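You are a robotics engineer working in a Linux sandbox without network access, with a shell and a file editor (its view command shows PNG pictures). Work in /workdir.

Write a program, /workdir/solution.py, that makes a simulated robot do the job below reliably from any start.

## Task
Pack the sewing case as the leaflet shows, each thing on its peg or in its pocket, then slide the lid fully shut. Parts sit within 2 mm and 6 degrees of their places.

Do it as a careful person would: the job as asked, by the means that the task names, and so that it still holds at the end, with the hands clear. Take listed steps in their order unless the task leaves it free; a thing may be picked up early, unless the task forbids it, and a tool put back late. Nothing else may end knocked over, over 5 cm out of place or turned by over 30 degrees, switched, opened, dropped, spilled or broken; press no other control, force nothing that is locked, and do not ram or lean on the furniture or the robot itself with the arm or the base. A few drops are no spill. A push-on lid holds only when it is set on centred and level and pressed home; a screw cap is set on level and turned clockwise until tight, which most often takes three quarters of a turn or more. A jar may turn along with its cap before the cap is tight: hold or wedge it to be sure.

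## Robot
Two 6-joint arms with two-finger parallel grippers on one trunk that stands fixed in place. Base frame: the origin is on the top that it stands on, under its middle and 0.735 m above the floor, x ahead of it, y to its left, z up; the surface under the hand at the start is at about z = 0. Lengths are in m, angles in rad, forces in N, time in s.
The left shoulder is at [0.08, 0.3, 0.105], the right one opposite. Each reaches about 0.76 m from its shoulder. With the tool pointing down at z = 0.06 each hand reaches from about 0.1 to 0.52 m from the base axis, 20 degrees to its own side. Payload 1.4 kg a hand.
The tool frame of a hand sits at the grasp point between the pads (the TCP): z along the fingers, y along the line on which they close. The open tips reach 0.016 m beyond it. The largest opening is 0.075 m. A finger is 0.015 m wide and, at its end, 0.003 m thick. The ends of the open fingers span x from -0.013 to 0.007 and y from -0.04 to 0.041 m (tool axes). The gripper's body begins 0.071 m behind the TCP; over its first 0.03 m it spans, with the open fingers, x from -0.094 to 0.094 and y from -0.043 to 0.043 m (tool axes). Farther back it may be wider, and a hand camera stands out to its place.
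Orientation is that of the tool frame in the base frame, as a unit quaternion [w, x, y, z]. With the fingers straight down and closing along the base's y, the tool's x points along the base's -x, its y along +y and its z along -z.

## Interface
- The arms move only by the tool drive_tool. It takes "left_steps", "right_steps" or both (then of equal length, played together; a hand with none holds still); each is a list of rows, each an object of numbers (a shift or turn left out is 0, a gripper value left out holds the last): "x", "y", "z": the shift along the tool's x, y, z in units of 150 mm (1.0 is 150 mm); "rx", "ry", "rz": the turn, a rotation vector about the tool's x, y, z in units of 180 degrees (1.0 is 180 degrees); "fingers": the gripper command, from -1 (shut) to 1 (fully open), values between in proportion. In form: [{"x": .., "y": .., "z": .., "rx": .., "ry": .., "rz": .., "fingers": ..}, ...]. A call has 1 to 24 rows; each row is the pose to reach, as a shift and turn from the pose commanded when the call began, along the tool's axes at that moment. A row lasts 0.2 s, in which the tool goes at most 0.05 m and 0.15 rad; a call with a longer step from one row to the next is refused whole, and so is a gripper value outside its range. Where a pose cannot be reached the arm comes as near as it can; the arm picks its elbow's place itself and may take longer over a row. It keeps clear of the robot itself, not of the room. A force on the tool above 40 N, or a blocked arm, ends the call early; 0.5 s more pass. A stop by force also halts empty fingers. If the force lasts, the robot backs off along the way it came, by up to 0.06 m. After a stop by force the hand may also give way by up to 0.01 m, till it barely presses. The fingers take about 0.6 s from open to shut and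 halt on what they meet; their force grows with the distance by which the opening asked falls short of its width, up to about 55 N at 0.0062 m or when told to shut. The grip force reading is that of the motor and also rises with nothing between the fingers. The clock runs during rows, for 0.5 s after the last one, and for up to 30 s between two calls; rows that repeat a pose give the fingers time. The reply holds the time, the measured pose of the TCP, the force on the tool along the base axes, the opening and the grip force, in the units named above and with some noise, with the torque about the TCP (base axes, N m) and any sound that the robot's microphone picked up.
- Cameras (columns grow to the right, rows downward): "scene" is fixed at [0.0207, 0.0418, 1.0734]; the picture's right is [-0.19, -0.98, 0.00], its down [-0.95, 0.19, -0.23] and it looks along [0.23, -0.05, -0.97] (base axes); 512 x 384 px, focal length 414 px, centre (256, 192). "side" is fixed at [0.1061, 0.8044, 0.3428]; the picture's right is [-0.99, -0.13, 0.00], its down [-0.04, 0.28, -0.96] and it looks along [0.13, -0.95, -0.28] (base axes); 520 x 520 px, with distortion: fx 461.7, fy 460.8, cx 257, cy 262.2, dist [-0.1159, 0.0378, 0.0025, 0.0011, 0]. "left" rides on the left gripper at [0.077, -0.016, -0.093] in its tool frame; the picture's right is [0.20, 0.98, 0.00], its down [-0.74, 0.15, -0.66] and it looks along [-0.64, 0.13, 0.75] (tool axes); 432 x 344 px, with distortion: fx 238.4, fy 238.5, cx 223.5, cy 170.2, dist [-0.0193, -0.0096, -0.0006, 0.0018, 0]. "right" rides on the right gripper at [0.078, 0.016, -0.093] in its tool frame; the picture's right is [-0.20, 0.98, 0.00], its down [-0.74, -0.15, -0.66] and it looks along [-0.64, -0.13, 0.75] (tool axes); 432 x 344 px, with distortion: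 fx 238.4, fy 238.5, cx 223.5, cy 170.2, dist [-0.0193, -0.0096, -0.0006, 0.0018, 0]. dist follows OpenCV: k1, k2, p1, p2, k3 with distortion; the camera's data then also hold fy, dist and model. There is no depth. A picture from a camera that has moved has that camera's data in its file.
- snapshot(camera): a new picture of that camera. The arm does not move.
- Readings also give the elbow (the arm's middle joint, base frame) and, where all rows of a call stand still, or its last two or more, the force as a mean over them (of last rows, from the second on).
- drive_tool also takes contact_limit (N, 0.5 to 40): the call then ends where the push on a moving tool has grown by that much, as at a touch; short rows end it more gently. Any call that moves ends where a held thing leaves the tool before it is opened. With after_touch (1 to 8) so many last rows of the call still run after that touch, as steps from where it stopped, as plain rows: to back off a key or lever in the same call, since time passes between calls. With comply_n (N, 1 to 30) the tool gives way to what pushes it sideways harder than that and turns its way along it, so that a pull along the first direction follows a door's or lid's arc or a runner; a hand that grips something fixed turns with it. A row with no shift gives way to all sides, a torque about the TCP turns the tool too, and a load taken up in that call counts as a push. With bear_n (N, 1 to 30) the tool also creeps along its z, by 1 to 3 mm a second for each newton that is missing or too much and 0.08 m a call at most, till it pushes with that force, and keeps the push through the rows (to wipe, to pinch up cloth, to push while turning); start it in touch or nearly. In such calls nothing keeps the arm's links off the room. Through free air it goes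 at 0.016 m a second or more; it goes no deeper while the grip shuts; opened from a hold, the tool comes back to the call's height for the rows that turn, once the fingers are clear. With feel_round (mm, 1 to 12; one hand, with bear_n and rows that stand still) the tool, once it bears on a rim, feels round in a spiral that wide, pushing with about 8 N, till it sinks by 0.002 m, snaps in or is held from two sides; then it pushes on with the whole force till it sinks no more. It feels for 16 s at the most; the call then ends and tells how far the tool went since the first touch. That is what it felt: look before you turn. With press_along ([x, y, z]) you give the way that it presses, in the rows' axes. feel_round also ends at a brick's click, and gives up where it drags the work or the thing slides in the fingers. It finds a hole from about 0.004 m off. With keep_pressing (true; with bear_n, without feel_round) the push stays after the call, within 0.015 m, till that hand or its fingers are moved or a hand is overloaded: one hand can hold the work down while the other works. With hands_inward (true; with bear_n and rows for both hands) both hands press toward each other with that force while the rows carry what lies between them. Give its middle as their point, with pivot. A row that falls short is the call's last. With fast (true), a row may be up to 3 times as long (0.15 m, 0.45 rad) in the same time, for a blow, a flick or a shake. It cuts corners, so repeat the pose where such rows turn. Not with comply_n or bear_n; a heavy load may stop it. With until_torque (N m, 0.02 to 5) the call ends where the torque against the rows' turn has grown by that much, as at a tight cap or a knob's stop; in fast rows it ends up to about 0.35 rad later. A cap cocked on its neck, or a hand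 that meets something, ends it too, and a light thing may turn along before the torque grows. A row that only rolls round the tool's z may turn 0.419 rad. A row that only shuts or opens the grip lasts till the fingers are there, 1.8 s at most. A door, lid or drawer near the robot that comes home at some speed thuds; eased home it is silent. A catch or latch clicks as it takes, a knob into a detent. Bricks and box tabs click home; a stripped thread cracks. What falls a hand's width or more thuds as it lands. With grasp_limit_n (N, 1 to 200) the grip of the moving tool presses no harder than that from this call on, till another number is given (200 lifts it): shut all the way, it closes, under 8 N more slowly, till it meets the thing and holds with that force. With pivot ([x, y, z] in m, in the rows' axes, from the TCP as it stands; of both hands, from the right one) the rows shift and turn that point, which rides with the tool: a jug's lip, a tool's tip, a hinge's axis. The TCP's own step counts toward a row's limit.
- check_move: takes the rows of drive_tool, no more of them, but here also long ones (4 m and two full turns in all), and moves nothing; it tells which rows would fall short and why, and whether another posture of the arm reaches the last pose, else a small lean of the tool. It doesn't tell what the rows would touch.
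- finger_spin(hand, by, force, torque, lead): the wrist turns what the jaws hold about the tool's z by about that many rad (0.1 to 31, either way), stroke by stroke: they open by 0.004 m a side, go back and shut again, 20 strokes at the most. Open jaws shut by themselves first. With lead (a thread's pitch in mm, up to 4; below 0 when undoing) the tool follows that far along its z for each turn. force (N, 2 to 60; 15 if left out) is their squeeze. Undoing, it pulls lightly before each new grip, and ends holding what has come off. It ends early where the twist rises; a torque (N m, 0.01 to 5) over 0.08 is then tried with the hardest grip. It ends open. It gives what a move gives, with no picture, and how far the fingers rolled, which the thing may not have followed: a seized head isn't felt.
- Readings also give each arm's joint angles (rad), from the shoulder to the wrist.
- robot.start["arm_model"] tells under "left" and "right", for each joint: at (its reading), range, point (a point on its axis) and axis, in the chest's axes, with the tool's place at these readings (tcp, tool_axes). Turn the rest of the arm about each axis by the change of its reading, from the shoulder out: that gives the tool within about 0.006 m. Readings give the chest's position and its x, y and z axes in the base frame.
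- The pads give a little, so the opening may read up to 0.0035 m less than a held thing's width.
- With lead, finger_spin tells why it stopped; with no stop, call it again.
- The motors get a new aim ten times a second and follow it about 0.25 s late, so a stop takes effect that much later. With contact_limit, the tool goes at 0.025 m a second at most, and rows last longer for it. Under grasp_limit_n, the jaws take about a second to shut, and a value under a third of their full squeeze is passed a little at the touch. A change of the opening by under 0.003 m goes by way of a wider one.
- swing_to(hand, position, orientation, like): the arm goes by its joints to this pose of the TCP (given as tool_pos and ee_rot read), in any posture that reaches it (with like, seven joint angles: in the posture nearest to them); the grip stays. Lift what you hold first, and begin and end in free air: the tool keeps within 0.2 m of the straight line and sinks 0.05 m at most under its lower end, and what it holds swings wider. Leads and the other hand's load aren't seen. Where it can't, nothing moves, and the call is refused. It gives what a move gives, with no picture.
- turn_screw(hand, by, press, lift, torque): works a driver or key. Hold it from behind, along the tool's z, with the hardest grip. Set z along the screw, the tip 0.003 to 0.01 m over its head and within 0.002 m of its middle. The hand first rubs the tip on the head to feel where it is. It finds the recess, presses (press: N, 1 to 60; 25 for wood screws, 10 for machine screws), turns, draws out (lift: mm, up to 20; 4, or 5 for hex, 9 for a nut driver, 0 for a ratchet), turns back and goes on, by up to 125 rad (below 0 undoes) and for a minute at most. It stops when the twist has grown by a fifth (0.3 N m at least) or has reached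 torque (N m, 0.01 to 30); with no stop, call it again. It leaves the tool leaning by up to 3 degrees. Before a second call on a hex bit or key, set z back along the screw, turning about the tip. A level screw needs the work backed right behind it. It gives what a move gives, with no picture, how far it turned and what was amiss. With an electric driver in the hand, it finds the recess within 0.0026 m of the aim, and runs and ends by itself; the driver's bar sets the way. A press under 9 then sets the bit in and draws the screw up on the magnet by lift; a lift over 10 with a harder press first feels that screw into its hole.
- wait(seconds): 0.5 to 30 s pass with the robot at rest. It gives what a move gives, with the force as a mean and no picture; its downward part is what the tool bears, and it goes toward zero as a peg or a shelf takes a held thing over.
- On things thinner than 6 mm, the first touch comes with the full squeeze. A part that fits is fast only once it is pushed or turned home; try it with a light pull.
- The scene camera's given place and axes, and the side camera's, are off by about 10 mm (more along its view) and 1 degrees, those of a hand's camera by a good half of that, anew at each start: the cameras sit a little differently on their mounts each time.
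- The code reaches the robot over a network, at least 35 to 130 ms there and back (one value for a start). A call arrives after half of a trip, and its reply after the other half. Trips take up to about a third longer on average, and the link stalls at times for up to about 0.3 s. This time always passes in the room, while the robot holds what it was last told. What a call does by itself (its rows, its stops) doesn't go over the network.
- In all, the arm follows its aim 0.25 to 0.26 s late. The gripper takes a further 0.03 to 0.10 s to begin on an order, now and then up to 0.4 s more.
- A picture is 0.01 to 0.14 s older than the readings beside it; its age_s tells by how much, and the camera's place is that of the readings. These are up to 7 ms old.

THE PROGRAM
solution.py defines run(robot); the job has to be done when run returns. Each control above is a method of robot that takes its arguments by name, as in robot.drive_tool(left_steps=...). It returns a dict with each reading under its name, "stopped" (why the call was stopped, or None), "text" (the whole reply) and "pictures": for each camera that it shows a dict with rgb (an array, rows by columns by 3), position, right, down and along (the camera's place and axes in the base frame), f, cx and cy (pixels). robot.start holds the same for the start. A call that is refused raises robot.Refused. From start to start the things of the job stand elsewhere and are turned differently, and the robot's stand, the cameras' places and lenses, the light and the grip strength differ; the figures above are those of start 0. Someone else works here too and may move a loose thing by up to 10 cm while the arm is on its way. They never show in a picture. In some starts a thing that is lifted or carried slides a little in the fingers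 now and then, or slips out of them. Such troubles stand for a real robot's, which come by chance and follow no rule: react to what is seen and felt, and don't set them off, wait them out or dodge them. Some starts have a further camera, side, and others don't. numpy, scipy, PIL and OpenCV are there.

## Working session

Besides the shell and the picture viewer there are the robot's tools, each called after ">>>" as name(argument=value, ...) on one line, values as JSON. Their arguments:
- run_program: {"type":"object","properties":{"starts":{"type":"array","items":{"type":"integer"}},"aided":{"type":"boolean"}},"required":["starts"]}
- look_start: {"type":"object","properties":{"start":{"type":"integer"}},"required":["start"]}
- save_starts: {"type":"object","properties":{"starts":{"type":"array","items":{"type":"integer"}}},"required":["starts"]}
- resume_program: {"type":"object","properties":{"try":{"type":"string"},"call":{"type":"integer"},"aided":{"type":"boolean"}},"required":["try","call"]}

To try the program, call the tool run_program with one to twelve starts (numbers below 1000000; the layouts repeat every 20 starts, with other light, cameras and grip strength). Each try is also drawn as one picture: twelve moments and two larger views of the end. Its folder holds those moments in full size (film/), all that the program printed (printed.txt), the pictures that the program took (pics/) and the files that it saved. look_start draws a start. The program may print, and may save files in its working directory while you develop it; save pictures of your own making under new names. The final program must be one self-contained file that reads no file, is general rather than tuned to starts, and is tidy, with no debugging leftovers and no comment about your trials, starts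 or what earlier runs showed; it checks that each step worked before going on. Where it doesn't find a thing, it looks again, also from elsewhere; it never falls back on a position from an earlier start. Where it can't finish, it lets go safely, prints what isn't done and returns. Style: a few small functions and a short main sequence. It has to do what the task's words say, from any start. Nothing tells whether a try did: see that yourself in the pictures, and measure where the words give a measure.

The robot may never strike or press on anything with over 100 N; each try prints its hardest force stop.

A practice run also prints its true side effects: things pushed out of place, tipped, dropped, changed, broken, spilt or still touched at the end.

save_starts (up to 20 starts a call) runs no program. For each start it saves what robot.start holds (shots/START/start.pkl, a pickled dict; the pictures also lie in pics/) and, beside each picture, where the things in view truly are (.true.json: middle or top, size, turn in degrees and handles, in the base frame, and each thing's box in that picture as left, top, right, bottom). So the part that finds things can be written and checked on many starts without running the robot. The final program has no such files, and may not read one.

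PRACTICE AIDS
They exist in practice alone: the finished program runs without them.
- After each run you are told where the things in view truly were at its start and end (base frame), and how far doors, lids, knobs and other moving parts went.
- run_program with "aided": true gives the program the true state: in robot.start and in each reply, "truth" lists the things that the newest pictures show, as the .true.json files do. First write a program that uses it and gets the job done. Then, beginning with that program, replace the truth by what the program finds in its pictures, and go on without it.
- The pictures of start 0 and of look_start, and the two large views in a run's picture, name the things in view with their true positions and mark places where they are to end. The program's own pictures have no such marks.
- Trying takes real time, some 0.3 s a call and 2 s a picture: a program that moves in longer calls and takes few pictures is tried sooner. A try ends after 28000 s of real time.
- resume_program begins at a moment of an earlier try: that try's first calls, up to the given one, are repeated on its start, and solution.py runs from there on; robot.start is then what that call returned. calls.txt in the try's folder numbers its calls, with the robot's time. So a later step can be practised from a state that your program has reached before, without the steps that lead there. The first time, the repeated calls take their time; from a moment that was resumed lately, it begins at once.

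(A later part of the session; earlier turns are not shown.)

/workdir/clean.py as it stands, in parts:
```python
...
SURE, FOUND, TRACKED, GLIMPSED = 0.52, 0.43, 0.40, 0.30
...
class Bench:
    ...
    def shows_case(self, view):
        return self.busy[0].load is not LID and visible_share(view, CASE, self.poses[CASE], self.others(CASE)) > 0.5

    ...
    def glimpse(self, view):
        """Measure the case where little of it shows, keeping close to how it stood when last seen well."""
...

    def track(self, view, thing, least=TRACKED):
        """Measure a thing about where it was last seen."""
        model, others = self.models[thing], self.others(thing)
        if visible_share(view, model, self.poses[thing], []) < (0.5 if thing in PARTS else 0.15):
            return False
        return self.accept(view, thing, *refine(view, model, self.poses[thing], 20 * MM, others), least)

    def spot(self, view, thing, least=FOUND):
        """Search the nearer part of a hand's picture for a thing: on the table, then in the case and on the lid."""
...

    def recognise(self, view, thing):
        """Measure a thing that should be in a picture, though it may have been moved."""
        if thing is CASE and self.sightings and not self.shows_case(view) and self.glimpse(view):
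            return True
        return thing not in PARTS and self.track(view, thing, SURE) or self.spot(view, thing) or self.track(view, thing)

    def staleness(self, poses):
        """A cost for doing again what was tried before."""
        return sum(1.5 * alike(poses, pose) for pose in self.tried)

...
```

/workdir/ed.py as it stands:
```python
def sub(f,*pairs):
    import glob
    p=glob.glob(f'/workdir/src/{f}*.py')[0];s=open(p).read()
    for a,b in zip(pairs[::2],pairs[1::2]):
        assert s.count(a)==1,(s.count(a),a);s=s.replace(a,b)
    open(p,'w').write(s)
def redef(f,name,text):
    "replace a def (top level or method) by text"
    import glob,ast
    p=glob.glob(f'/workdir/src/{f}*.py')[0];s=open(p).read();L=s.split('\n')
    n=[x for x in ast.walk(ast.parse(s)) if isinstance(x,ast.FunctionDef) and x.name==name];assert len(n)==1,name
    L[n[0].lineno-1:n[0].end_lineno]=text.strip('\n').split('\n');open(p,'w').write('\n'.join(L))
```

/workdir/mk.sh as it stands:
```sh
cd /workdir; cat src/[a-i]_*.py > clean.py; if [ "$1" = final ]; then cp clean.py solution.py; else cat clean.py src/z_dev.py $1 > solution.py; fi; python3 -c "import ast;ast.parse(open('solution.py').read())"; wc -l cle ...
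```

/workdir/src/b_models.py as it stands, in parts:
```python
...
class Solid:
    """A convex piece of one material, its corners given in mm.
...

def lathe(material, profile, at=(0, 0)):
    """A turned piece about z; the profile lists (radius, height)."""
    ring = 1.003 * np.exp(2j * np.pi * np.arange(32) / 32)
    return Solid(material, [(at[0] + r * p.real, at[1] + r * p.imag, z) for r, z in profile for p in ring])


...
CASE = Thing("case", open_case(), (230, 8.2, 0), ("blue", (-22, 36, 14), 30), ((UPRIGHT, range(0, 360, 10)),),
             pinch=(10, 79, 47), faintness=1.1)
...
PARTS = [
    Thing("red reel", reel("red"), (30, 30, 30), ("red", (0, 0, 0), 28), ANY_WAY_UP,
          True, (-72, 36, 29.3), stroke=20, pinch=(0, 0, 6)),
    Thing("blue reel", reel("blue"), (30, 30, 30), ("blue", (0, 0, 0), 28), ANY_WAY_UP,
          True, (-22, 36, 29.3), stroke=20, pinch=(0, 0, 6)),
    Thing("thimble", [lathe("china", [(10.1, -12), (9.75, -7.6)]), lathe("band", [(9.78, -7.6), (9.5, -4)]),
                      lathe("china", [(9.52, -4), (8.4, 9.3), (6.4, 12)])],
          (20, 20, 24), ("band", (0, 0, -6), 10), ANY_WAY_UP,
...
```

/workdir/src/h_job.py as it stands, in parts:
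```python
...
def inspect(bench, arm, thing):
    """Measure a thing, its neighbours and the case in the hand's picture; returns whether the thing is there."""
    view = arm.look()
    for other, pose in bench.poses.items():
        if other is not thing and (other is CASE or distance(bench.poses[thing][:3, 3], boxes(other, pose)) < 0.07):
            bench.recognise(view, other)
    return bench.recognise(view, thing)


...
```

>>> run_program(starts=[102,103,104,105,106,107,108,109,111,112,113,130])

```text
start 102: the program ran to its end; ended at 543 s after 332 calls; force stops 0; side effects: none; picture: runs/032_start102/film.png
truly, at the start (base frame, m): wooden sewing case middle [0.385, -0.08, 0.035], turned -90.0 degrees; red cotton reel middle [0.479, 0.122, 0.021], turned -94.0 degrees; blue cotton reel middle [0.196, -0.075, 0.021], turned 92.0 degrees; china thimble middle [0.346, 0.188, 0.018], turned -61.0 degrees; tomato pincushion middle [0.152, 0.074, 0.017], turned 115.0 degrees; round pocket tape middle [0.246, -0.44, 0.017], turned 93.0 degrees; beeswax block middle [0.407, 0.252, 0.018], turned 129.0 degrees; green needle case middle [0.25, -0.07, 0.014], turned 180.0 degrees; sliding lid middle [0.415, -0.338, 0.019], turned -90.0 degrees; sewing case project board middle [0.355, -0.11, 0.003], turned -90.0 degrees; sewing case leaflet middle [0.637, -0.157, 0.133], turned -90.0 degrees; folded pink t-shirt middle [0.247, 0.695, 0.031], turned -89.0 degrees; folded pink t-shirt middle [0.25, 0.699, 0.01], turned -91.0 degrees
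truly, at the end (base frame, m): wooden sewing case middle [0.385, -0.08, 0.035], turned -90.0 degrees; red cotton reel middle [0.421, -0.008, 0.035], turned -138.0 degrees; blue cotton reel middle [0.421, -0.058, 0.035], turned 46.0 degrees; china thimble middle [0.426, -0.1, 0.032], turned -23.0 degrees; tomato pincushion middle [0.407, -0.141, 0.029], turned -130.0 degrees; round pocket tape middle [0.357, -0.016, 0.023], turned 80.0 degrees; beeswax block middle [0.379, -0.08, 0.026], turned 90.0 degrees; green needle case middle [0.339, -0.116, 0.022], turned -162.0 degrees; sliding lid middle [0.385, -0.084, 0.066], turned -90.0 degrees; folded pink t-shirt middle [0.247, 0.695, 0.031], turned -89.0 degrees; folded pink t-shirt middle [0.25, 0.699, 0.01], turned -91.0 degrees; sewing case project board middle [0.355, -0.11, 0.003], turned -90.0 degrees; black lower mast middle [0.189, -0.402, -0.314], turned -90.0 degrees; silver upper mast middle [0.189, -0.348, -0.312], turned -90.0 degrees

start 103: the program ran to its end; ended at 480 s after 292 calls; force stops 0; side effects: none; picture: runs/032_start103/film.png
truly, at the start (base frame, m): wooden sewing case middle [0.385, -0.03, 0.035], turned -90.0 degrees; red cotton reel middle [0.41, 0.378, 0.015], turned 102.0 degrees; blue cotton reel middle [0.198, -0.389, 0.021], turned 9.0 degrees; china thimble middle [0.288, 0.278, 0.018], turned -141.0 degrees; tomato pincushion middle [0.479, 0.284, 0.023], turned -104.0 degrees; round pocket tape middle [0.117, -0.044, 0.011], turned -107.0 degrees; beeswax block middle [0.221, 0.17, 0.02], turned -37.0 degrees; green needle case middle [0.25, -0.02, 0.014], turned -175.0 degrees; sliding lid middle [0.4, -0.312, 0.019], turned 94.0 degrees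; sewing case project board middle [0.355, -0.06, 0.003], turned -90.0 degrees; sewing case leaflet middle [0.631, -0.016, 0.133], turned -89.0 degrees
truly, at the end (base frame, m): wooden sewing case middle [0.385, -0.03, 0.035], turned -90.0 degrees; red cotton reel middle [0.421, 0.042, 0.035], turned -2.0 degrees; blue cotton reel middle [0.421, -0.008, 0.035], turned -19.0 degrees; china thimble middle [0.425, -0.049, 0.032], turned 119.0 degrees; tomato pincushion middle [0.407, -0.092, 0.029], turned -179.0 degrees; round pocket tape middle [0.358, 0.034, 0.023], turned -75.0 degrees; beeswax block middle [0.379, -0.03, 0.026], turned -89.0 degrees; green needle case middle [0.339, -0.066, 0.022], turned -162.0 degrees; sliding lid middle [0.385, -0.034, 0.066], turned 90.0 degrees; folded pink t-shirt middle [0.247, 0.745, 0.031], turned -89.0 degrees; folded pink t-shirt middle [0.25, 0.749, 0.01], turned -91.0 degrees; sewing case project board middle [0.355, -0.06, 0.003], turned -90.0 degrees

start 104: the program ran to its end; ended at 557 s after 342 calls; force stops 0; side effects: none; picture: runs/032_start104/film.png
truly, at the start (base frame, m): wooden sewing case middle [0.335, 0.12, 0.035], turned -90.0 degrees; red cotton reel middle [0.282, 0.416, 0.021], turned 138.0 degrees; blue cotton reel middle [0.155, -0.047, 0.021], turned 178.0 degrees; china thimble middle [0.157, 0.039, 0.018], turned 176.0 degrees; tomato pincushion middle [0.185, 0.383, 0.023], turned 18.0 degrees; round pocket tape middle [0.2, -0.164, 0.017], turned 111.0 degrees; beeswax block middle [0.184, 0.457, 0.014], turned -9.0 degrees; green needle case middle [0.2, 0.13, 0.014], turned -177.0 degrees; sliding lid middle [0.365, -0.138, 0.019], turned -90.0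 degrees; sewing case project board middle [0.305, 0.09, 0.003], turned -90.0 degrees; sewing case leaflet middle [0.585, 0.077, 0.133], turned -90.0 degrees
truly, at the end (base frame, m): wooden sewing case middle [0.335, 0.12, 0.035], turned -90.0 degrees; red cotton reel middle [0.371, 0.192, 0.035], turned 14.0 degrees; blue cotton reel middle [0.371, 0.142, 0.035], turned -107.0 degrees; china thimble middle [0.375, 0.1, 0.032], turned -114.0 degrees; tomato pincushion middle [0.357, 0.058, 0.029], turned -163.0 degrees; round pocket tape middle [0.307, 0.184, 0.023], turned 126.0 degrees; beeswax block middle [0.329, 0.12, 0.026], turned -90.0 degrees; green needle case middle [0.289, 0.084, 0.022], turned -162.0 degrees; sliding lid middle [0.335, 0.116, 0.066], turned -90.0 degrees; sewing case project board middle [0.305, 0.09, 0.003], turned -90.0 degrees
180 Trying again: the left arm stopped: stopped in row 11 (left hand): the held thing left the tool; the commanded pose is now the measured one

start 105: the program ran to its end; ended at 516 s after 324 calls; force stops 0; side effects: none; picture: runs/032_start105/film.png
truly, at the start (base frame, m): wooden sewing case middle [0.36, 0.013, 0.035], turned -106.0 degrees; red cotton reel middle [0.393, 0.23, 0.021], turned 89.0 degrees; blue cotton reel middle [0.123, -0.021, 0.018], turned -119.0 degrees; china thimble middle [0.15, 0.134, 0.018], turned -131.0 degrees; tomato pincushion middle [0.435, 0.332, 0.021], turned 155.0 degrees; round pocket tape middle [0.182, -0.154, 0.017], turned 126.0 degrees; beeswax block middle [0.139, 0.218, 0.019], turned -129.0 degrees; green needle case middle [0.196, 0.021, 0.014], turned -178.0 degrees; sliding lid middle [0.357, -0.271, 0.019],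 turned -82.0 degrees; sewing case project board middle [0.3, -0.022, 0.003], turned -91.0 degrees; sewing case leaflet middle [0.591, 0.009, 0.133], turned -92.0 degrees
truly, at the end (base frame, m): wooden sewing case middle [0.36, 0.013, 0.035], turned -106.0 degrees; red cotton reel middle [0.414, 0.072, 0.035], turned -3.0 degrees; blue cotton reel middle [0.4, 0.024, 0.035], turned -165.0 degrees; china thimble middle [0.392, -0.018, 0.032], turned -115.0 degrees; tomato pincushion middle [0.363, -0.053, 0.029], turned 22.0 degrees; round pocket tape middle [0.35, 0.082, 0.023], turned 110.0 degrees; beeswax block middle [0.354, 0.015, 0.026], turned -106.0 degrees; green needle case middle [0.306, -0.008, 0.022], turned -16.0 degrees; sliding lid middle [0.359, 0.009, 0.066], turned -106.0 degrees; sewing case project board middle [0.3, -0.022, 0.003], turned -91.0 degrees

start 106: the program ran to its end; ended at 563 s after 333 calls; force stops 0; side effects: none; picture: runs/032_start106/film.png
truly, at the start (base frame, m): wooden sewing case middle [0.375, 0.052, 0.035], turned -92.0 degrees; red cotton reel middle [0.473, 0.442, 0.015], turned 175.0 degrees; blue cotton reel middle [0.244, -0.052, 0.021], turned -50.0 degrees; china thimble middle [0.343, 0.332, 0.018], turned 178.0 degrees; tomato pincushion middle [0.206, 0.21, 0.023], turned 145.0 degrees; round pocket tape middle [0.211, -0.29, 0.017], turned -162.0 degrees; beeswax block middle [0.44, 0.353, 0.02], turned 85.0 degrees; green needle case middle [0.241, 0.068, 0.014], turned 174.0 degrees; sliding lid middle [0.382, -0.291, 0.019], turned 176.0 degrees; sewing case project board middle [0.344, 0.024, 0.003], turned -92.0 degrees; sewing case leaflet middle [0.637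, 0.008, 0.133], turned -90.0 degrees
truly, at the end (base frame, m): wooden sewing case middle [0.375, 0.052, 0.035], turned -92.0 degrees; red cotton reel middle [0.414, 0.123, 0.035], turned 66.0 degrees; blue cotton reel middle [0.412, 0.073, 0.035], turned 84.0 degrees; china thimble middle [0.414, 0.031, 0.032], turned 175.0 degrees; tomato pincushion middle [0.394, -0.011, 0.029], turned 35.0 degrees; round pocket tape middle [0.349, 0.118, 0.023], turned 136.0 degrees; beeswax block middle [0.369, 0.052, 0.026], turned -92.0 degrees; green needle case middle [0.328, 0.018, 0.022], turned -165.0 degrees; sliding lid middle [0.375, 0.049, 0.066], turned 88.0 degrees; sewing case project board middle [0.344, 0.024, 0.003], turned -92.0 degrees
160 Trying again: the left arm stopped: stopped in row 8 (left hand): the held thing left the tool; the commanded pose is now the measured one

start 107: the program ran to its end; ended at 944 s after 570 calls; force stops 0; side effects: none; picture: runs/032_start107/film.png
truly, at the start (base frame, m): wooden sewing case middle [0.385, -0.03, 0.035], turned -90.0 degrees; red cotton reel middle [0.44, 0.156, 0.021], turned 98.0 degrees; blue cotton reel middle [0.288, -0.182, 0.021], turned 16.0 degrees; china thimble middle [0.109, 0.007, 0.012], turned 143.0 degrees; tomato pincushion middle [0.363, 0.228, 0.023], turned 135.0 degrees; round pocket tape middle [0.147, -0.124, 0.011], turned -125.0 degrees; beeswax block middle [0.254, 0.058, 0.02], turned -28.0 degrees; green needle case middle [0.25, -0.02, 0.014], turned -175.0 degrees; sliding lid middle [0.398, -0.317, 0.019], turned -5.0 degrees; sewing case project board middle [0.355, -0.06, 0.003], turned -90.0 degrees; sewing case leaflet middle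 [0.64, -0.073, 0.133], turned -92.0 degrees
truly, at the end (base frame, m): wooden sewing case middle [0.385, -0.03, 0.035], turned -90.0 degrees; red cotton reel middle [0.421, 0.042, 0.035], turned 24.0 degrees; blue cotton reel middle [0.421, -0.008, 0.035], turned -26.0 degrees; china thimble middle [0.425, -0.049, 0.032], turned 65.0 degrees; tomato pincushion middle [0.406, -0.092, 0.029], turned 77.0 degrees; round pocket tape middle [0.357, 0.034, 0.023], turned -90.0 degrees; beeswax block middle [0.379, -0.03, 0.026], turned -90.0 degrees; green needle case middle [0.339, -0.066, 0.022], turned -162.0 degrees; sliding lid middle [0.385, -0.034, 0.066], turned -90.0 degrees; sewing case project board middle [0.355, -0.06, 0.003], turned -90.0 degrees
316 Trying again: the thimble does not stay where it was seen

start 108: the program ran to its end; ended at 562 s after 345 calls; force stops 0; side effects: none; picture: runs/032_start108/film.png
truly, at the start (base frame, m): wooden sewing case middle [0.371, 0.05, 0.035], turned -90.0 degrees; red cotton reel middle [0.242, 0.344, 0.021], turned -106.0 degrees; blue cotton reel middle [0.228, -0.051, 0.021], turned -176.0 degrees; china thimble middle [0.471, 0.395, 0.009], turned 179.0 degrees; tomato pincushion middle [0.331, 0.386, 0.02], turned -5.0 degrees; round pocket tape middle [0.137, -0.135, 0.011], turned -83.0 degrees; beeswax block middle [0.444, 0.322, 0.02], turned 81.0 degrees; green needle case middle [0.236, 0.06, 0.014], turned -178.0 degrees; sliding lid middle [0.388, -0.305, 0.019], turned -105.0 degrees; sewing case project board middle [0.341, 0.02, 0.003], turned -90.0 degrees; sewing case leaflet middle [0.635, 0.004, 0.133], turned -88.0 degrees
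truly, at the end (base frame, m): wooden sewing case middle [0.371, 0.05, 0.035], turned -90.0 degrees; red cotton reel middle [0.407, 0.122, 0.035], turned 109.0 degrees; blue cotton reel middle [0.407, 0.072, 0.035], turned -101.0 degrees; china thimble middle [0.412, 0.03, 0.032], turned 179.0 degrees; tomato pincushion middle [0.394, -0.012, 0.029], turned -116.0 degrees; round pocket tape middle [0.344, 0.114, 0.023], turned 7.0 degrees; beeswax block middle [0.366, 0.05, 0.026], turned -90.0 degrees; green needle case middle [0.326, 0.014, 0.022], turned -162.0 degrees; sliding lid middle [0.372, 0.046, 0.066], turned -90.0 degrees; sewing case project board middle [0.341, 0.02, 0.003], turned -90.0 degrees
113 Trying again: the thimble is not properly in the fingers

start 109: the program ran to its end; ended at 552 s after 318 calls; force stops 0; side effects: none; picture: runs/032_start109/film.png
truly, at the start (base frame, m): wooden sewing case middle [0.335, 0.02, 0.035], turned -90.0 degrees; red cotton reel middle [0.404, 0.18, 0.021], turned 96.0 degrees; blue cotton reel middle [0.135, -0.2, 0.019], turned 61.0 degrees; china thimble middle [0.201, -0.047, 0.018], turned -151.0 degrees; tomato pincushion middle [0.157, 0.18, 0.023], turned -99.0 degrees; round pocket tape middle [0.152, -0.273, 0.017], turned -19.0 degrees; beeswax block middle [0.228, 0.225, 0.02], turned -43.0 degrees; green needle case middle [0.2, 0.03, 0.014], turned -177.0 degrees; sliding lid middle [0.365, -0.238, 0.019], turned -90.0 degrees; sewing case leaflet middle [0.597, -0.086, 0.133], turned -90.0 degrees; sewing case project board middle [0.305, -0.01, 0.003], turned -90.0 degrees
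truly, at the end (base frame, m): wooden sewing case middle [0.381, 0.008, 0.035], turned -85.0 degrees; red cotton reel middle [0.41, 0.083, 0.035], turned 11.0 degrees; blue cotton reel middle [0.415, 0.033, 0.035], turned 122.0 degrees; china thimble middle [0.423, -0.008, 0.032], turned 144.0 degrees; tomato pincushion middle [0.408, -0.051, 0.029], turned 179.0 degrees; round pocket tape middle [0.348, 0.069, 0.023], turned -135.0 degrees; beeswax block middle [0.375, 0.008, 0.026], turned -85.0 degrees; green needle case middle [0.338, -0.032, 0.022], turned -173.0 degrees; sliding lid middle [0.381, 0.004, 0.066], turned -85.0 degrees; folded pink t-shirt middle [0.197, 0.795, 0.031], turned -89.0 degrees; folded pink t-shirt middle [0.2, 0.799, 0.01], turned -91.0 degrees; sewing case project board middle [0.305, -0.01, 0.003], turned -90.0 degrees

start 111: the program ran to its end; ended at 441 s after 270 calls; force stops 0; side effects: none; picture: runs/032_start111/film.png
truly, at the start (base frame, m): wooden sewing case middle [0.359, 0.039, 0.035], turned -90.0 degrees; red cotton reel middle [0.199, 0.319, 0.021], turned -70.0 degrees; blue cotton reel middle [0.189, 0.132, 0.021], turned 115.0 degrees; china thimble middle [0.251, 0.132, 0.018], turned -72.0 degrees; tomato pincushion middle [0.409, 0.227, 0.023], turned 121.0 degrees; round pocket tape middle [0.146, -0.014, 0.011], turned -166.0 degrees; beeswax block middle [0.423, 0.35, 0.02], turned -59.0 degrees; green needle case middle [0.224, 0.049, 0.014], turned -170.0 degrees; sliding lid middle [0.233, -0.322, 0.019], turned 71.0 degrees; sewing case project board middle [0.329, 0.009, 0.003], turned -90.0 degrees; sewing case leaflet middle [0.621, 0.032, 0.133], turned -90.0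 degrees
truly, at the end (base frame, m): wooden sewing case middle [0.359, 0.039, 0.035], turned -90.0 degrees; red cotton reel middle [0.395, 0.111, 0.035], turned 137.0 degrees; blue cotton reel middle [0.395, 0.061, 0.035], turned 164.0 degrees; china thimble middle [0.399, 0.019, 0.032], turned -42.0 degrees; tomato pincushion middle [0.38, -0.023, 0.029], turned 31.0 degrees; round pocket tape middle [0.331, 0.104, 0.023], turned -165.0 degrees; beeswax block middle [0.353, 0.039, 0.026], turned -90.0 degrees; green needle case middle [0.313, 0.004, 0.022], turned -162.0 degrees; sliding lid middle [0.359, 0.035, 0.066], turned 90.0 degrees; sewing case project board middle [0.329, 0.009, 0.003], turned -90.0 degrees

start 112: the program ran to its end; ended at 551 s after 329 calls; force stops 0; side effects: none; picture: runs/032_start112/film.png
truly, at the start (base frame, m): wooden sewing case middle [0.364, -0.031, 0.035], turned -88.0 degrees; red cotton reel middle [0.37, 0.214, 0.021], turned 27.0 degrees; blue cotton reel middle [0.176, 0.061, 0.021], turned 134.0 degrees; china thimble middle [0.378, 0.164, 0.018], turned 44.0 degrees; tomato pincushion middle [0.38, 0.304, 0.02], turned -103.0 degrees; round pocket tape middle [0.186, -0.197, 0.017], turned 162.0 degrees; beeswax block middle [0.44, 0.227, 0.02], turned -118.0 degrees; green needle case middle [0.229, -0.026, 0.014], turned -168.0 degrees; sliding lid middle [0.34, -0.287, 0.019], turned 99.0 degrees; sewing case project board middle [0.335, -0.062, 0.003], turned -88.0 degrees; sewing case leaflet middle [0.623, -0.084, 0.133], turned -90.0 degrees
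truly, at the end (base frame, m): wooden sewing case middle [0.364, -0.031, 0.035], turned -88.0 degrees; red cotton reel middle [0.398, 0.042, 0.035], turned -11.0 degrees; blue cotton reel middle [0.4, -0.007, 0.035], turned -164.0 degrees; china thimble middle [0.406, -0.05, 0.032], turned 27.0 degrees; tomato pincushion middle [0.389, -0.092, 0.029], turned 130.0 degrees; round pocket tape middle [0.334, 0.033, 0.023], turned 31.0 degrees; beeswax block middle [0.358, -0.031, 0.026], turned 92.0 degrees; green needle case middle [0.32, -0.068, 0.022], turned -160.0 degrees; sliding lid middle [0.365, -0.035, 0.066], turned 92.0 degrees; folded pink t-shirt middle [0.247, 0.745, 0.031], turned -89.0 degrees; folded pink t-shirt middle [0.25, 0.749, 0.01], turned -91.0 degrees; sewing case project board middle [0.335, -0.062, 0.003], turned -88.0 degrees

start 113: the program ran to its end; ended at 493 s after 284 calls; force stops 0; side effects: none; picture: runs/032_start113/film.png
truly, at the start (base frame, m): wooden sewing case middle [0.372, 0.11, 0.035], turned -87.0 degrees; red cotton reel middle [0.454, 0.406, 0.021], turned -88.0 degrees; blue cotton reel middle [0.185, 0.083, 0.021], turned -103.0 degrees; china thimble middle [0.447, 0.294, 0.018], turned -64.0 degrees; tomato pincushion middle [0.197, 0.352, 0.023], turned 140.0 degrees; round pocket tape middle [0.195, -0.014, 0.017], turned -27.0 degrees; beeswax block middle [0.377, 0.329, 0.02], turned 59.0 degrees; green needle case middle [0.237, 0.113, 0.014], turned -172.0 degrees; sliding lid middle [0.38, -0.244, 0.019], turned -101.0 degrees; sewing case project board middle [0.344, 0.079, 0.003], turned -87.0 degrees; sewing case leaflet middle [0.635, 0.09, 0.133], turned -90.0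 degrees
truly, at the end (base frame, m): wooden sewing case middle [0.372, 0.11, 0.035], turned -87.0 degrees; red cotton reel middle [0.405, 0.184, 0.035], turned 170.0 degrees; blue cotton reel middle [0.407, 0.134, 0.035], turned -51.0 degrees; china thimble middle [0.413, 0.093, 0.032], turned -70.0 degrees; tomato pincushion middle [0.397, 0.05, 0.029], turned -21.0 degrees; round pocket tape middle [0.341, 0.173, 0.023], turned -40.0 degrees; beeswax block middle [0.366, 0.11, 0.026], turned -87.0 degrees; green needle case middle [0.328, 0.072, 0.022], turned -159.0 degrees; sliding lid middle [0.372, 0.106, 0.066], turned -87.0 degrees; sewing case project board middle [0.344, 0.079, 0.003], turned -87.0 degrees

start 130: the program ran to its end; ended at 705 s after 427 calls; force stops 0; side effects: none; picture: runs/032_start130/film.png
truly, at the start (base frame, m): wooden sewing case middle [0.39, -0.015, 0.035], turned 0.0 degrees; red cotton reel middle [0.345, 0.291, 0.021], turned -156.0 degrees; blue cotton reel middle [0.2, -0.048, 0.021], turned -91.0 degrees; china thimble middle [0.345, 0.111, 0.018], turned 79.0 degrees; tomato pincushion middle [0.212, 0.185, 0.023], turned 128.0 degrees; round pocket tape middle [0.251, -0.237, 0.017], turned 61.0 degrees; beeswax block middle [0.122, 0.039, 0.014], turned -118.0 degrees; green needle case middle [0.25, 0.03, 0.014], turned 159.0 degrees; sliding lid middle [0.398, -0.298, 0.019], turned 105.0 degrees; sewing case project board middle [0.355, -0.01, 0.003], turned -90.0 degrees; sewing case leaflet middle [0.637, -0.059, 0.133], turned -88.0 degrees
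truly, at the end (base frame, m): wooden sewing case middle [0.367, -0.004, 0.035], turned -83.0 degrees; red cotton reel middle [0.394, 0.071, 0.035], turned 90.0 degrees; blue cotton reel middle [0.4, 0.022, 0.035], turned -175.0 degrees; china thimble middle [0.41, -0.019, 0.032], turned 8.0 degrees; tomato pincushion middle [0.397, -0.063, 0.029], turned 145.0 degrees; round pocket tape middle [0.331, 0.056, 0.023], turned 5.0 degrees; beeswax block middle [0.361, -0.005, 0.026], turned -83.0 degrees; green needle case middle [0.326, -0.046, 0.022], turned -159.0 degrees; sliding lid middle [0.368, -0.008, 0.066], turned 97.0 degrees; folded pink t-shirt middle [0.247, 0.795, 0.031], turned -89.0 degrees; folded pink t-shirt middle [0.25, 0.799, 0.01], turned -91.0 degrees; sewing case project board middle [0.355, -0.01, 0.003], turned -90.0 degrees
```

```bash
cd /workdir && sed -n '1,/===== tape/p' runs/032_start107/trace.txt | cut -c1-110 | grep -E "thimble|grip|!!!|=====|no option" | head -90; echo; grep -E "=====|!!!|rest|lower_in F" runs/032_start130/trace.txt
```

```text
 21   spot thimble False 0.31 -
 24   spot thimble False 0.30 -
 28 locate thimble
 43   spot thimble False 0.32 -
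 56   spot thimble False 0.34 -
 73   spot thimble False 0.57 -
 76   spot thimble False 0.34 -
 79   spot thimble True 0.63 [109.7   8.4  15.4] h-1 t2.0
 79 ===== red reel cpu 67
 80  grip left [441.4 156.6  33.4] h165 t10.0 open 46 cost 0.4
 83  grip left [442.4 160.5  34.1] h165 t10.0 open 46 cost 0.4
109 ===== blue reel cpu 72
111  grip right [ 289.6 -183.9   33.6] h-135 t20.0 open 46 cost 0.4
114  grip right [ 296.2 -179.4   35. ] h-135 t20.0 open 46 cost 0.4
138 ===== thimble cpu 77
139  grip right [109.7   6.9  27.3] h-90 t10.0 open 36 cost 1.5
141   spot thimble False 0.37 [109.7   8.4  15.4] h-1 t2.0
141   track thimble False 0.37 [109.7   8.4  15.4] h-1 t2.0
141 locate thimble
144   spot thimble False 0.41 [109.7   8.4  15.4] h-1 t2.0
150   spot thimble False 0.40 [109.7   8.4  15.4] h-1 t2.0
158   spot thimble False 0.30 [109.7   8.4  15.4] h-1 t2.0
164   spot thimble False 0.38 [109.7   8.4  15.4] h-1 t2.0
180   spot thimble False 0.47 [109.7   8.4  15.4] h-1 t2.0
189   spot thimble False 0.34 [109.7   8.4  15.4] h-1 t2.0
199   spot thimble True 0.56 [116.4  12.9  15. ] h0 t1.5
201  grip right [116.   11.4  26.8] h-105 t10.0 open 36 cost 1.5
203   spot thimble False 0.38 [116.4  12.9  15. ] h0 t1.5
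203   track thimble False 0.40 [116.4  12.9  15. ] h0 t1.5
203 locate thimble
206   spot thimble False 0.36 [116.4  12.9  15. ] h0 t1.5
212   spot thimble False 0.36 [116.4  12.9  15. ] h0 t1.5
225   spot thimble True 0.62 [115.8   7.9  15.3] h3 t2.0
228  grip right [115.8   6.3  27.1] h-90 t10.0 open 36 cost 1.5
230   spot thimble False 0.38 [115.8   7.9  15.3] h3 t2.0
230   track thimble False 0.38 [115.8   7.9  15.3] h3 t2.0
230 locate thimble
236   spot thimble True 0.46 [116.4   4.9  15.1] h-0 t1.0
237  grip right [116.    3.4  27. ] h-105 t10.0 open 36 cost 1.5
239   spot thimble False 0.39 [116.4   4.9  15.1] h-0 t1.0
239   track thimble False 0.38 [116.4   4.9  15.1] h-0 t1.0
239 locate thimble
249   spot thimble True 0.58 [115.5   7.4  15.3] h2 t1.7
251  grip right [115.5   5.9  27.1] h-90 t10.0 open 36 cost 1.5
253   spot thimble False 0.39 [115.5   7.4  15.3] h2 t1.7
253   track thimble False 0.39 [115.5   7.4  15.3] h2 t1.7
253 locate thimble
272   spot thimble True 0.45 [115.9   4.2  15.2] h-3 t1.4
273  grip right [115.9   2.6  27.1] h-90 t10.0 open 36 cost 1.4
275   spot thimble False 0.38 [115.9   4.2  15.2] h-3 t1.4
275   track thimble False 0.38 [115.9   4.2  15.2] h-3 t1.4
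275 locate thimble
302   spot thimble False 0.42 [115.9   4.2  15.2] h-3 t1.4
316   spot thimble True 0.53 [115.7   8.9  14.4] h0 t1.2
316 !!! Trying again: the thimble does not stay where it was seen
319 locate thimble
322   spot thimble True 0.59 [115.4   8.7  15.3] h0 t2.3
325  grip right [115.4   7.2  27.2] h-90 t10.0 open 36 cost 1.5
327   spot thimble False 0.39 [115.4   8.7  15.3] h0 t2.3
327   track thimble False 0.39 [115.4   8.7  15.3] h0 t2.3
327 locate thimble
330   spot thimble True 0.46 [120.9   8.1  15.5] h2 t1.9
331  grip right [120.5   6.6  27.4] h-105 t10.0 open 36 cost 1.5
333   spot thimble False 0.41 [120.9   8.1  15.5] h2 t1.9
333   track thimble True 0.40 [117.4   7.7  14.7] h1 t2.0
334  grip right [117.    6.2  26.6] h-105 t10.0 open 36 cost 1.5
338  took thimble w 16.8 [ 0.8  0.  13.5] axis [-10.2   0. ]
355   seated thimble True 0.90 [-0.4  0.5  0.4] h0 t0.2
358   seated thimble True 0.66 [-0.6  0.1  0.7] h-0 t0.2
358 ===== tape cpu 144

 29 ===== red reel cpu 30
 54 ===== blue reel cpu 37
 84 ===== thimble cpu 46
112 ===== tape cpu 53
141 ===== pincushion cpu 60
174 ===== wax cpu 64
187  rest [281.5 135.4  31.1] h-120 t10.0
229 ===== needle case cpu 73
252  rest [256.5 136.5  30. ] h-0 t6.0
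313  rest [260.5 134.5  29.5] h150 t4.0
348  lower_in False
363 ===== lid cpu 91
```

```bash
cd /workdir && awk '$1==141||$1==144||$1==203||$1==199||$1==21||$1==43||$1==73||$1==180' runs/032_start107/trace.txt | grep pic; cat sp.py; cat pb.py
```

```text
 21 pic 5 right
 43 pic 11 right
 73 pic 20 left
141 pic 33 right
144 pic 34 right
180 pic 44 left
199 pic 50 left
203 pic 51 right
# sp.py run:pic:thing ... : zoomed search results
from dev import *
ims=[]
for a in sys.argv[1:]:
    r,i,n=a.split(':');l=load(r)['log'][int(i)];t=[x for x in ALL if x.name.startswith(n)][0];v=view_of(l);b=bench_of(l['after'])
    near=norm(TABLE-v.pose[:3,3],axis=-1)<.33
    s,p=search(v,t,near&b.vacant(t),b.others(t));C=candidates(v,t,near&b.vacant(t),b.others(t))
    if p is None:p=C[0][1]
    print(a,'%.2f'%s,(p[:3,3]*1000).round(),'t%.0f'%(tilt(p)/DEG),'colour %.2f'%v.match(t.solids,p,square(0,1),b.others(t))[0],['%.2f(%d,%d)'%(c[0],*c[1][:2,3]*1000) for c in C[:4]])
    im=support(v,t.solids,p,b.others(t),4);u=(v.size-1-v.project(p[:3,3])+.5)*4
    ims.append(label(cv2.getRectSubPix(im,(340,340),tuple(map(float,u))),a[9:]))
save('a',grid(ims,4))
# part search benchmark on logged pictures
from dev import *
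from multiprocessing import Pool
SEL=[t for t in [LID]*("T" in os.environ)+PARTS if os.environ.get("T","") in t.name]
def job(a):
    run,i=a;l=LOGS[run][i];v=view_of(l);b=bench_of(l['after']);b.note=lambda *a:0;out=[];tr=l['truth'];arm=l['after']['arms'][l['cam']]
    if arm['load']:
        t=BY[arm['load']]
        if t is CASE:return out
        s,h=refine_held(v,t,arm['pose'],l['before']['arms'][l['cam']]['hold'],b.others(t));return [('held',t.name,s,run,i,0)]
    for t in SEL:
        if TN[t.name] not in tr:continue
        x=tr[TN[t.name]];c=np.array(x['centre']);near=norm(TABLE-v.pose[:3,3],axis=-1)<(.33 if t in PARTS else .6)
        if t in PARTS and (np.abs(apply(inv(b.poses[CASE]),c)[:2])<[.115,.083]).all():continue
        s,p=search(v,t,near&b.vacant(t),b.others(t))
        P=frame(c,rot(Z*(x['yaw']+90*(t.name=='needle case'))*DEG))
        vis=visible_share(v,t,P,b.others(t))>.95 and norm(c-v.pose[:3,3])<.3
        if s and norm(p[:2,3]-c[:2])<.025:out.append(('true',t.name,s,run,i,abs(tilt(p)/DEG-min(x['tilt'],abs(90-x['tilt']) if t.name=='needle case' else 999))))
        else:
            if s:out.append(('false',t.name,s,run,i,0))
            if vis:out.append(('miss',t.name,0,run,i,0))
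    return out
LOGS={r:load(r)['log'] for r in sys.argv[1:]};J=[]
for r,L in LOGS.items():
    seen=[]
    for i,l in enumerate(L):
        if l['cam']=='scene':continue
        p=l['after']['arms'][l['cam']]['pose']
        if not any(norm(q[:3,3]-p[:3,3])<.015 and norm(q-p)<.15 for q in seen):seen.append(p);J.append((r,i))
with Pool(2) as p:R=sum(p.map(job,J,1),[])
for t in SEL:
    f=lambda k:sorted([r for r in R if r[:2]==(k,t.name)],key=lambda r:r[2]);w=lambda r:'%.2f@%s:%d'%(r[2],r[3].split('start')[1],r[4])
    T=f('true');print(t.name,len(T),'med %.2f'%(T[len(T)//2][2] if T else 0),'low',*map(w,T[:3]),'| false',*map(w,f('false')[-3:]),'| miss',*[w(r)[5:] for r in f('miss')][:5],'| held',*map(w,f('held')[:2]),'| tilt',*['%d:'%r[5]+w(r) for r in T if r[5]>7][:5])
```

```bash
cd /workdir && python3 sp.py $(for i in 5 11 20 33 34 44 50 51; do echo 032_start107:$i:thimble; done)
```

```text
032_start107:5:thimble 0.30 [116.  -8.  16.] t1 colour 0.35 ['0.37(41,15)', '0.35(40,18)', '0.33(112,-19)', '0.32(39,12)']
032_start107:11:thimble 0.26 [ 181. -338.   16.] t179 colour 0.36 ['0.43(361,-393)', '0.40(328,-399)', '0.34(325,-399)', '0.30(182,-341)']
032_start107:20:thimble 0.00 [110.   8.  16.] t1 colour 0.51 ['0.52(196,-72)', '0.52(196,-79)', '0.38(127,21)', '0.38(205,-106)']
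032_start107:33:thimble 0.37 [117.   6.  15.] t2 colour 0.40 ['0.37(116,6)', '0.34(114,0)', '0.32(44,50)', '0.31(48,20)']
032_start107:34:thimble 0.41 [120.   5.  15.] t0 colour 0.41 ['0.39(124,-5)', '0.39(120,4)', '0.29(194,-71)', '0.28(194,-55)']
032_start107:44:thimble 0.32 [182. 280.  14.] t91 colour 0.42 ['0.47(182,244)', '0.46(182,266)', '0.45(182,254)', '0.42(182,272)']
032_start107:50:thimble 0.56 [116.  13.  15.] t2 colour 0.56 ['0.57(116,16)', '0.57(112,28)', '0.34(98,33)', '0.34(109,27)']
032_start107:51:thimble 0.38 [116.   7.  15.] t1 colour 0.39 ['0.42(37,57)', '0.40(116,6)', '0.38(114,0)', '0.31(26,61)']
```

View /workdir/v/a.png

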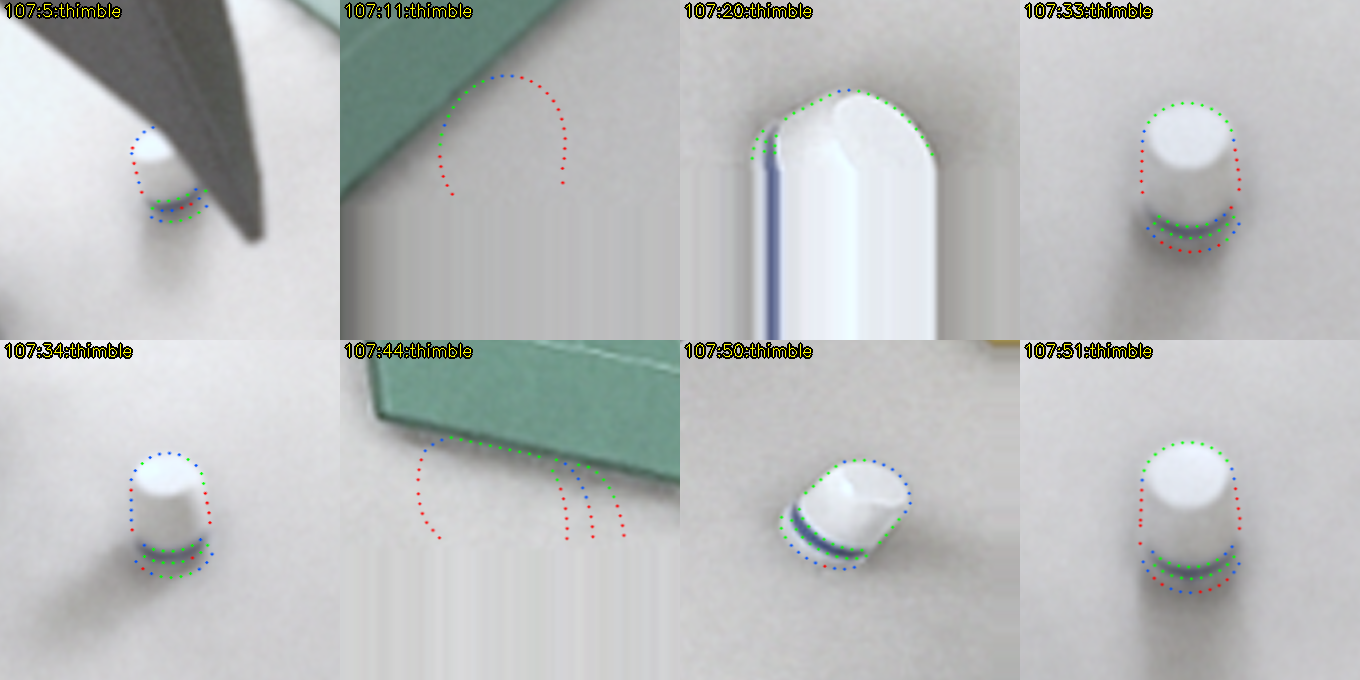

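```bash
cd /workdir && export OMP_NUM_THREADS=1; R="030_start87 030_start88 030_start85 030_start82 027_start67 027_start68"; time T=thimble python3 pb.py $R; cp src/b_models.py /tmp/b0.py; python3 - <<'E'
from ed import *
sub('b_','''                      lathe("china", [(9.52, -4), (8.4, 9.3), (6.4, 12)])],''','''                      lathe("china", [(9.52, -4), (8.4, 9.3), (6.4, 12)]),
                      lathe("china", [(7.4, 10.7), (6.4, 12.1)], creased=True)],''',
'def lathe(material, profile, at=(0, 0)):','def lathe(material, profile, at=(0, 0), creased=False):',
'''    return Solid(material, [(at[0] + r * p.real, at[1] + r * p.imag, z) for r, z in profile for p in ring])''','''    corners = [(at[0] + r * p.real, at[1] + r * p.imag, z) for r, z in profile for p in ring]
    return Solid(material, corners, creased=creased)''')
E
T=thimble python3 pb.py $R;  python3 sp.py $(for i in 5 11 20 33 34 44 50 51; do echo 032_start107:$i:thimble; done) | cut -c1-70
```

```text
thimble 21 med 0.58 low 0.28@87:5 0.46@85:6 0.49@68:6 | false 0.31@82:1 0.32@88:2 0.52@88:22 | miss 88:22 | held 0.33@88:23 0.46@68:23 | tilt 91:0.28@87:5 7:0.56@88:7 8:0.57@68:7 11:0.57@88:6
thimble 21 med 0.57 low 0.25@87:5 0.44@85:6 0.49@68:6 | false 0.30@88:2 0.30@82:1 0.49@88:22 | miss 88:22 | held 0.31@88:23 0.45@68:23 | tilt 91:0.25@87:5 7:0.56@68:7 7:0.56@88:7 11:0.57@88:6
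032_start107:5:thimble 0.32 [116.  -8.  16.] t1 colour 0.35 ['0.37(39,
032_start107:11:thimble 0.26 [ 181. -338.   16.] t179 colour 0.36 ['0.
032_start107:20:thimble 0.00 [110.   8.  16.] t1 colour 0.48 ['0.55(19
032_start107:33:thimble 0.39 [117.   6.  15.] t2 colour 0.40 ['0.37(11
032_start107:34:thimble 0.41 [120.   5.  15.] t3 colour 0.41 ['0.39(12
032_start107:44:thimble 0.30 [182. 281.  14.] t92 colour 0.42 ['0.47(1
032_start107:50:thimble 0.54 [116.  13.  15.] t2 colour 0.58 ['0.57(11
032_start107:51:thimble 0.40 [116.   7.  15.] t3 colour 0.40 ['0.42(37
real	0m35.259s
user	1m5.246s
sys	0m3.314s
```

View /workdir/v/a.png

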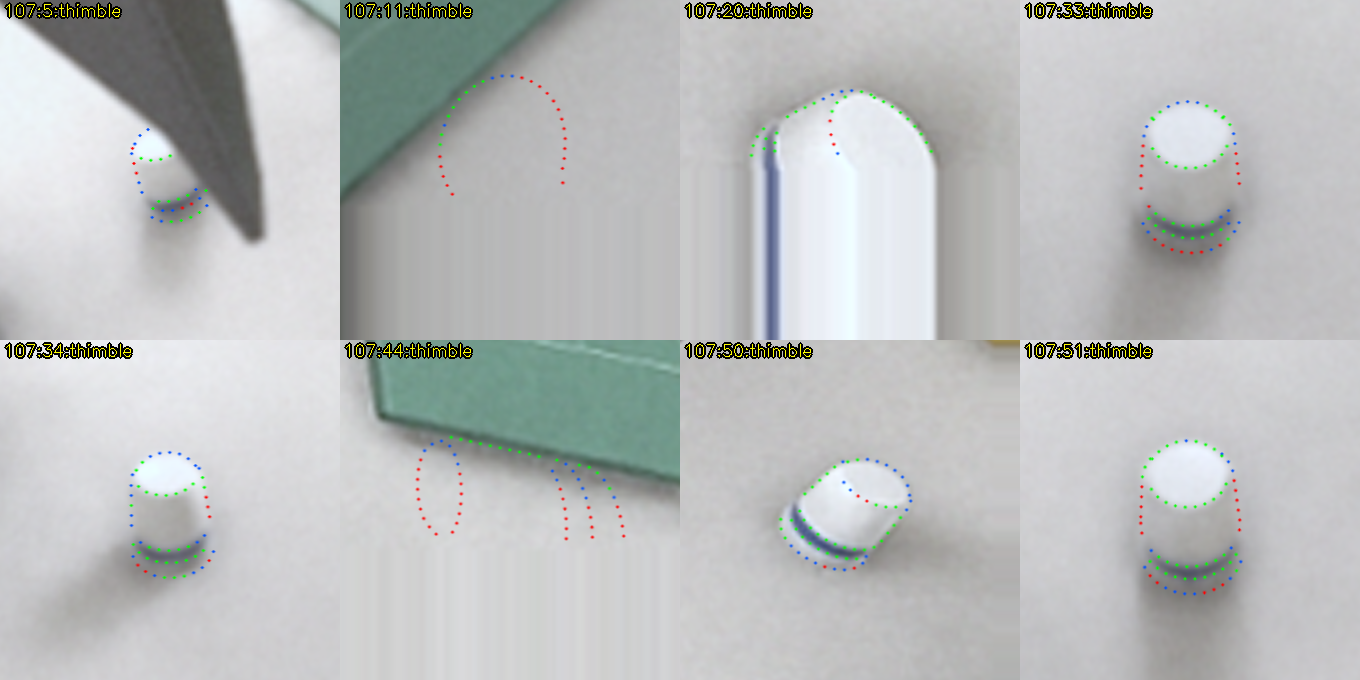

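```bash
cd /workdir && cp /tmp/b0.py src/b_models.py; python3 - <<'E'
from ed import *
redef('g_','recognise','''
    def recognise(self, view, thing):
        """Measure a thing that should be in a picture, though it may have been moved."""
        if thing in PARTS:
            return self.spot(view, thing) or self.track(view, thing, GLIMPSED)
        if thing is CASE and self.sightings and not self.shows_case(view) and self.glimpse(view):
            return True
        return self.track(view, thing, SURE) or self.spot(view, thing) or self.track(view, thing, TRACKED)
''')
sub('g_','def track(self, view, thing, least=TRACKED):','def track(self, view, thing, least):')
E
sh mk.sh; awk '$1>=229 && $1<=363' runs/032_start130/trace.txt | cut -c1-130 | grep -v -E "    (miss|at)| pic |settle|track case"; grep -c "===== red" runs/03*/trace.txt >/dev/null; for d in runs/03[012]*; do echo -n "${d#runs/???_start}:"; grep "===== red" $d/trace.txt | awk '{printf $1" "}'; done
```

```text
1666 clean.py
229   seated wax True 0.83 [-0.6 -0.5  0.4] h-0 t0.5
229 ===== needle case cpu 73
229 cal [ 1.  -0.7  1.3 -2.  -1.4 -1.3] [-1.4  0.9 -0.7  3.1  0.2 -0.9] [388.2 -20.2   6. ] h-1 t0.4
231  grip right [243.6  31.   24.2] h-92 t13.0 open 25 cost 8.1
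233   spot needle case True 0.73 [248.2  31.1   8.7] h90 t5.9
233  no option of 0
234  grip right [245.5  31.2  20.9] h-90 t13.0 open 25 cost 10.1
236   spot needle case True 0.71 [248.6  29.6   9.9] h89 t4.9
237  grip right [245.9  29.6  22.1] h-91 t13.0 open 25 cost 9.4
249  took needle case w 16.1 [ 0.3  0.  15.3] axis [ 1.4 -0. ]
251   held 0.51 [-0.1  0.5 15.7] axis [ 5.4 -0. ]
252  rest [256.5 136.5  30. ] h-0 t6.0
258 cal [ 1.  -0.7  1.2 -2.  -1.4 -1.2] [-1.5  0.9 -0.7  3.1  0.2 -1.1] [385.5 -21.4   6.7] h-1 t0.4
259  grip right [256.4 137.7  26.6] h-179 t10.0 open 32 cost 3.0
262   spot needle case True 0.82 [263.1 132.1  12.8] h0 t2.1
263  grip right [261.5 132.1  27.2] h-180 t10.0 open 32 cost 3.0
269  took needle case w 15.3 [ 0.7  0.  12. ] axis [-10.2  -0. ]
271   held 0.80 [3.5 0.3 9.2] axis [-10.7  -0.6]
275   held 0.69 [3.6 0.4 9. ] axis [-10.5  -1.1]
286  lower_in True
291   seated needle case False 0.59 [ 2.7 -0.2  1.6] h0 t0.4
294   seated needle case False 0.58 [2.8 0.4 2.2] h1 t2.0
294 cal [ 1.  -0.7  1.3 -2.  -1.4 -1.2] [-1.5  0.9 -0.7  3.1  0.2 -1. ] [385.5 -21.    5.9] h-1 t0.2
295  grip right [421.1 -67.5  40. ] h179 t0.0 open 24 cost 6.7
297   spot needle case True 0.70 [422.5 -69.6  25.7] h-1 t4.1
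298  grip right [422.5 -69.6  40.2] h179 t0.0 open 24 cost 6.3
308  took needle case w 15.1 [ 0.6  0.  15. ] axis [-0.2 -0. ]
310   held 0.86 [ 2.1  0.2 15.2] axis [ 3.4 -1.1]
312   held 0.85 [ 1.9  0.  15.5] axis [ 4.4 -0.1]
313  rest [260.5 134.5  29.5] h150 t4.0
319 cal [ 1.1 -0.7  1.3 -2.  -1.4 -1.2] [-1.5  0.9 -0.6  3.1  0.2 -1. ] [386.4 -22.2   6.5] h-1 t0.3
321  grip right [259.1 136.7  29.6] h-31 t0.0 open 32 cost 3.7
324   spot needle case True 0.79 [261.  136.2  13.6] h150 t1.1
325  grip right [262.3 135.4  28. ] h-30 t10.0 open 32 cost 3.2
332  took needle case w 15.1 [ 0.9 -0.  15.5] axis [-9.4  0. ]
335   held 0.81 [ 3.6  0.3 14.5] axis [-9.8 -0.6]
339   held 0.67 [ 3.6  0.3 14.6] axis [-9.5 -0.6]
348  lower_in False
352   held 0.67 [ 3.3  0.2 14.7] axis [-5.8 -0.4]
355  lower_in True
360   seated needle case True 0.69 [0.6 0.2 0.3] h0 t0.6
363   seated needle case True 0.71 [ 0.5  0.  -0. ] h0 t0.7
363 ===== lid cpu 91
363 cal [ 1.1 -0.7  1.3 -2.  -1.4 -1.1] [-1.5  0.8 -0.5  3.   0.1 -1.1] [387.3 -22.6   6.8] h-1 t0.3
82:31 83:61 84:37 85:58 86:31 87:35 88:31 89:33 91:30 92:25 93:28 94:28 100:36 101:32 110:32 114:56 115:39 116:28 117:29 95:31 96:28 97:28 98:31 99:31 102:28 103:29 104:37 105:30 106:34 107:79 108:45 109:32 111:30 112:28 113:28 130:29 
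```

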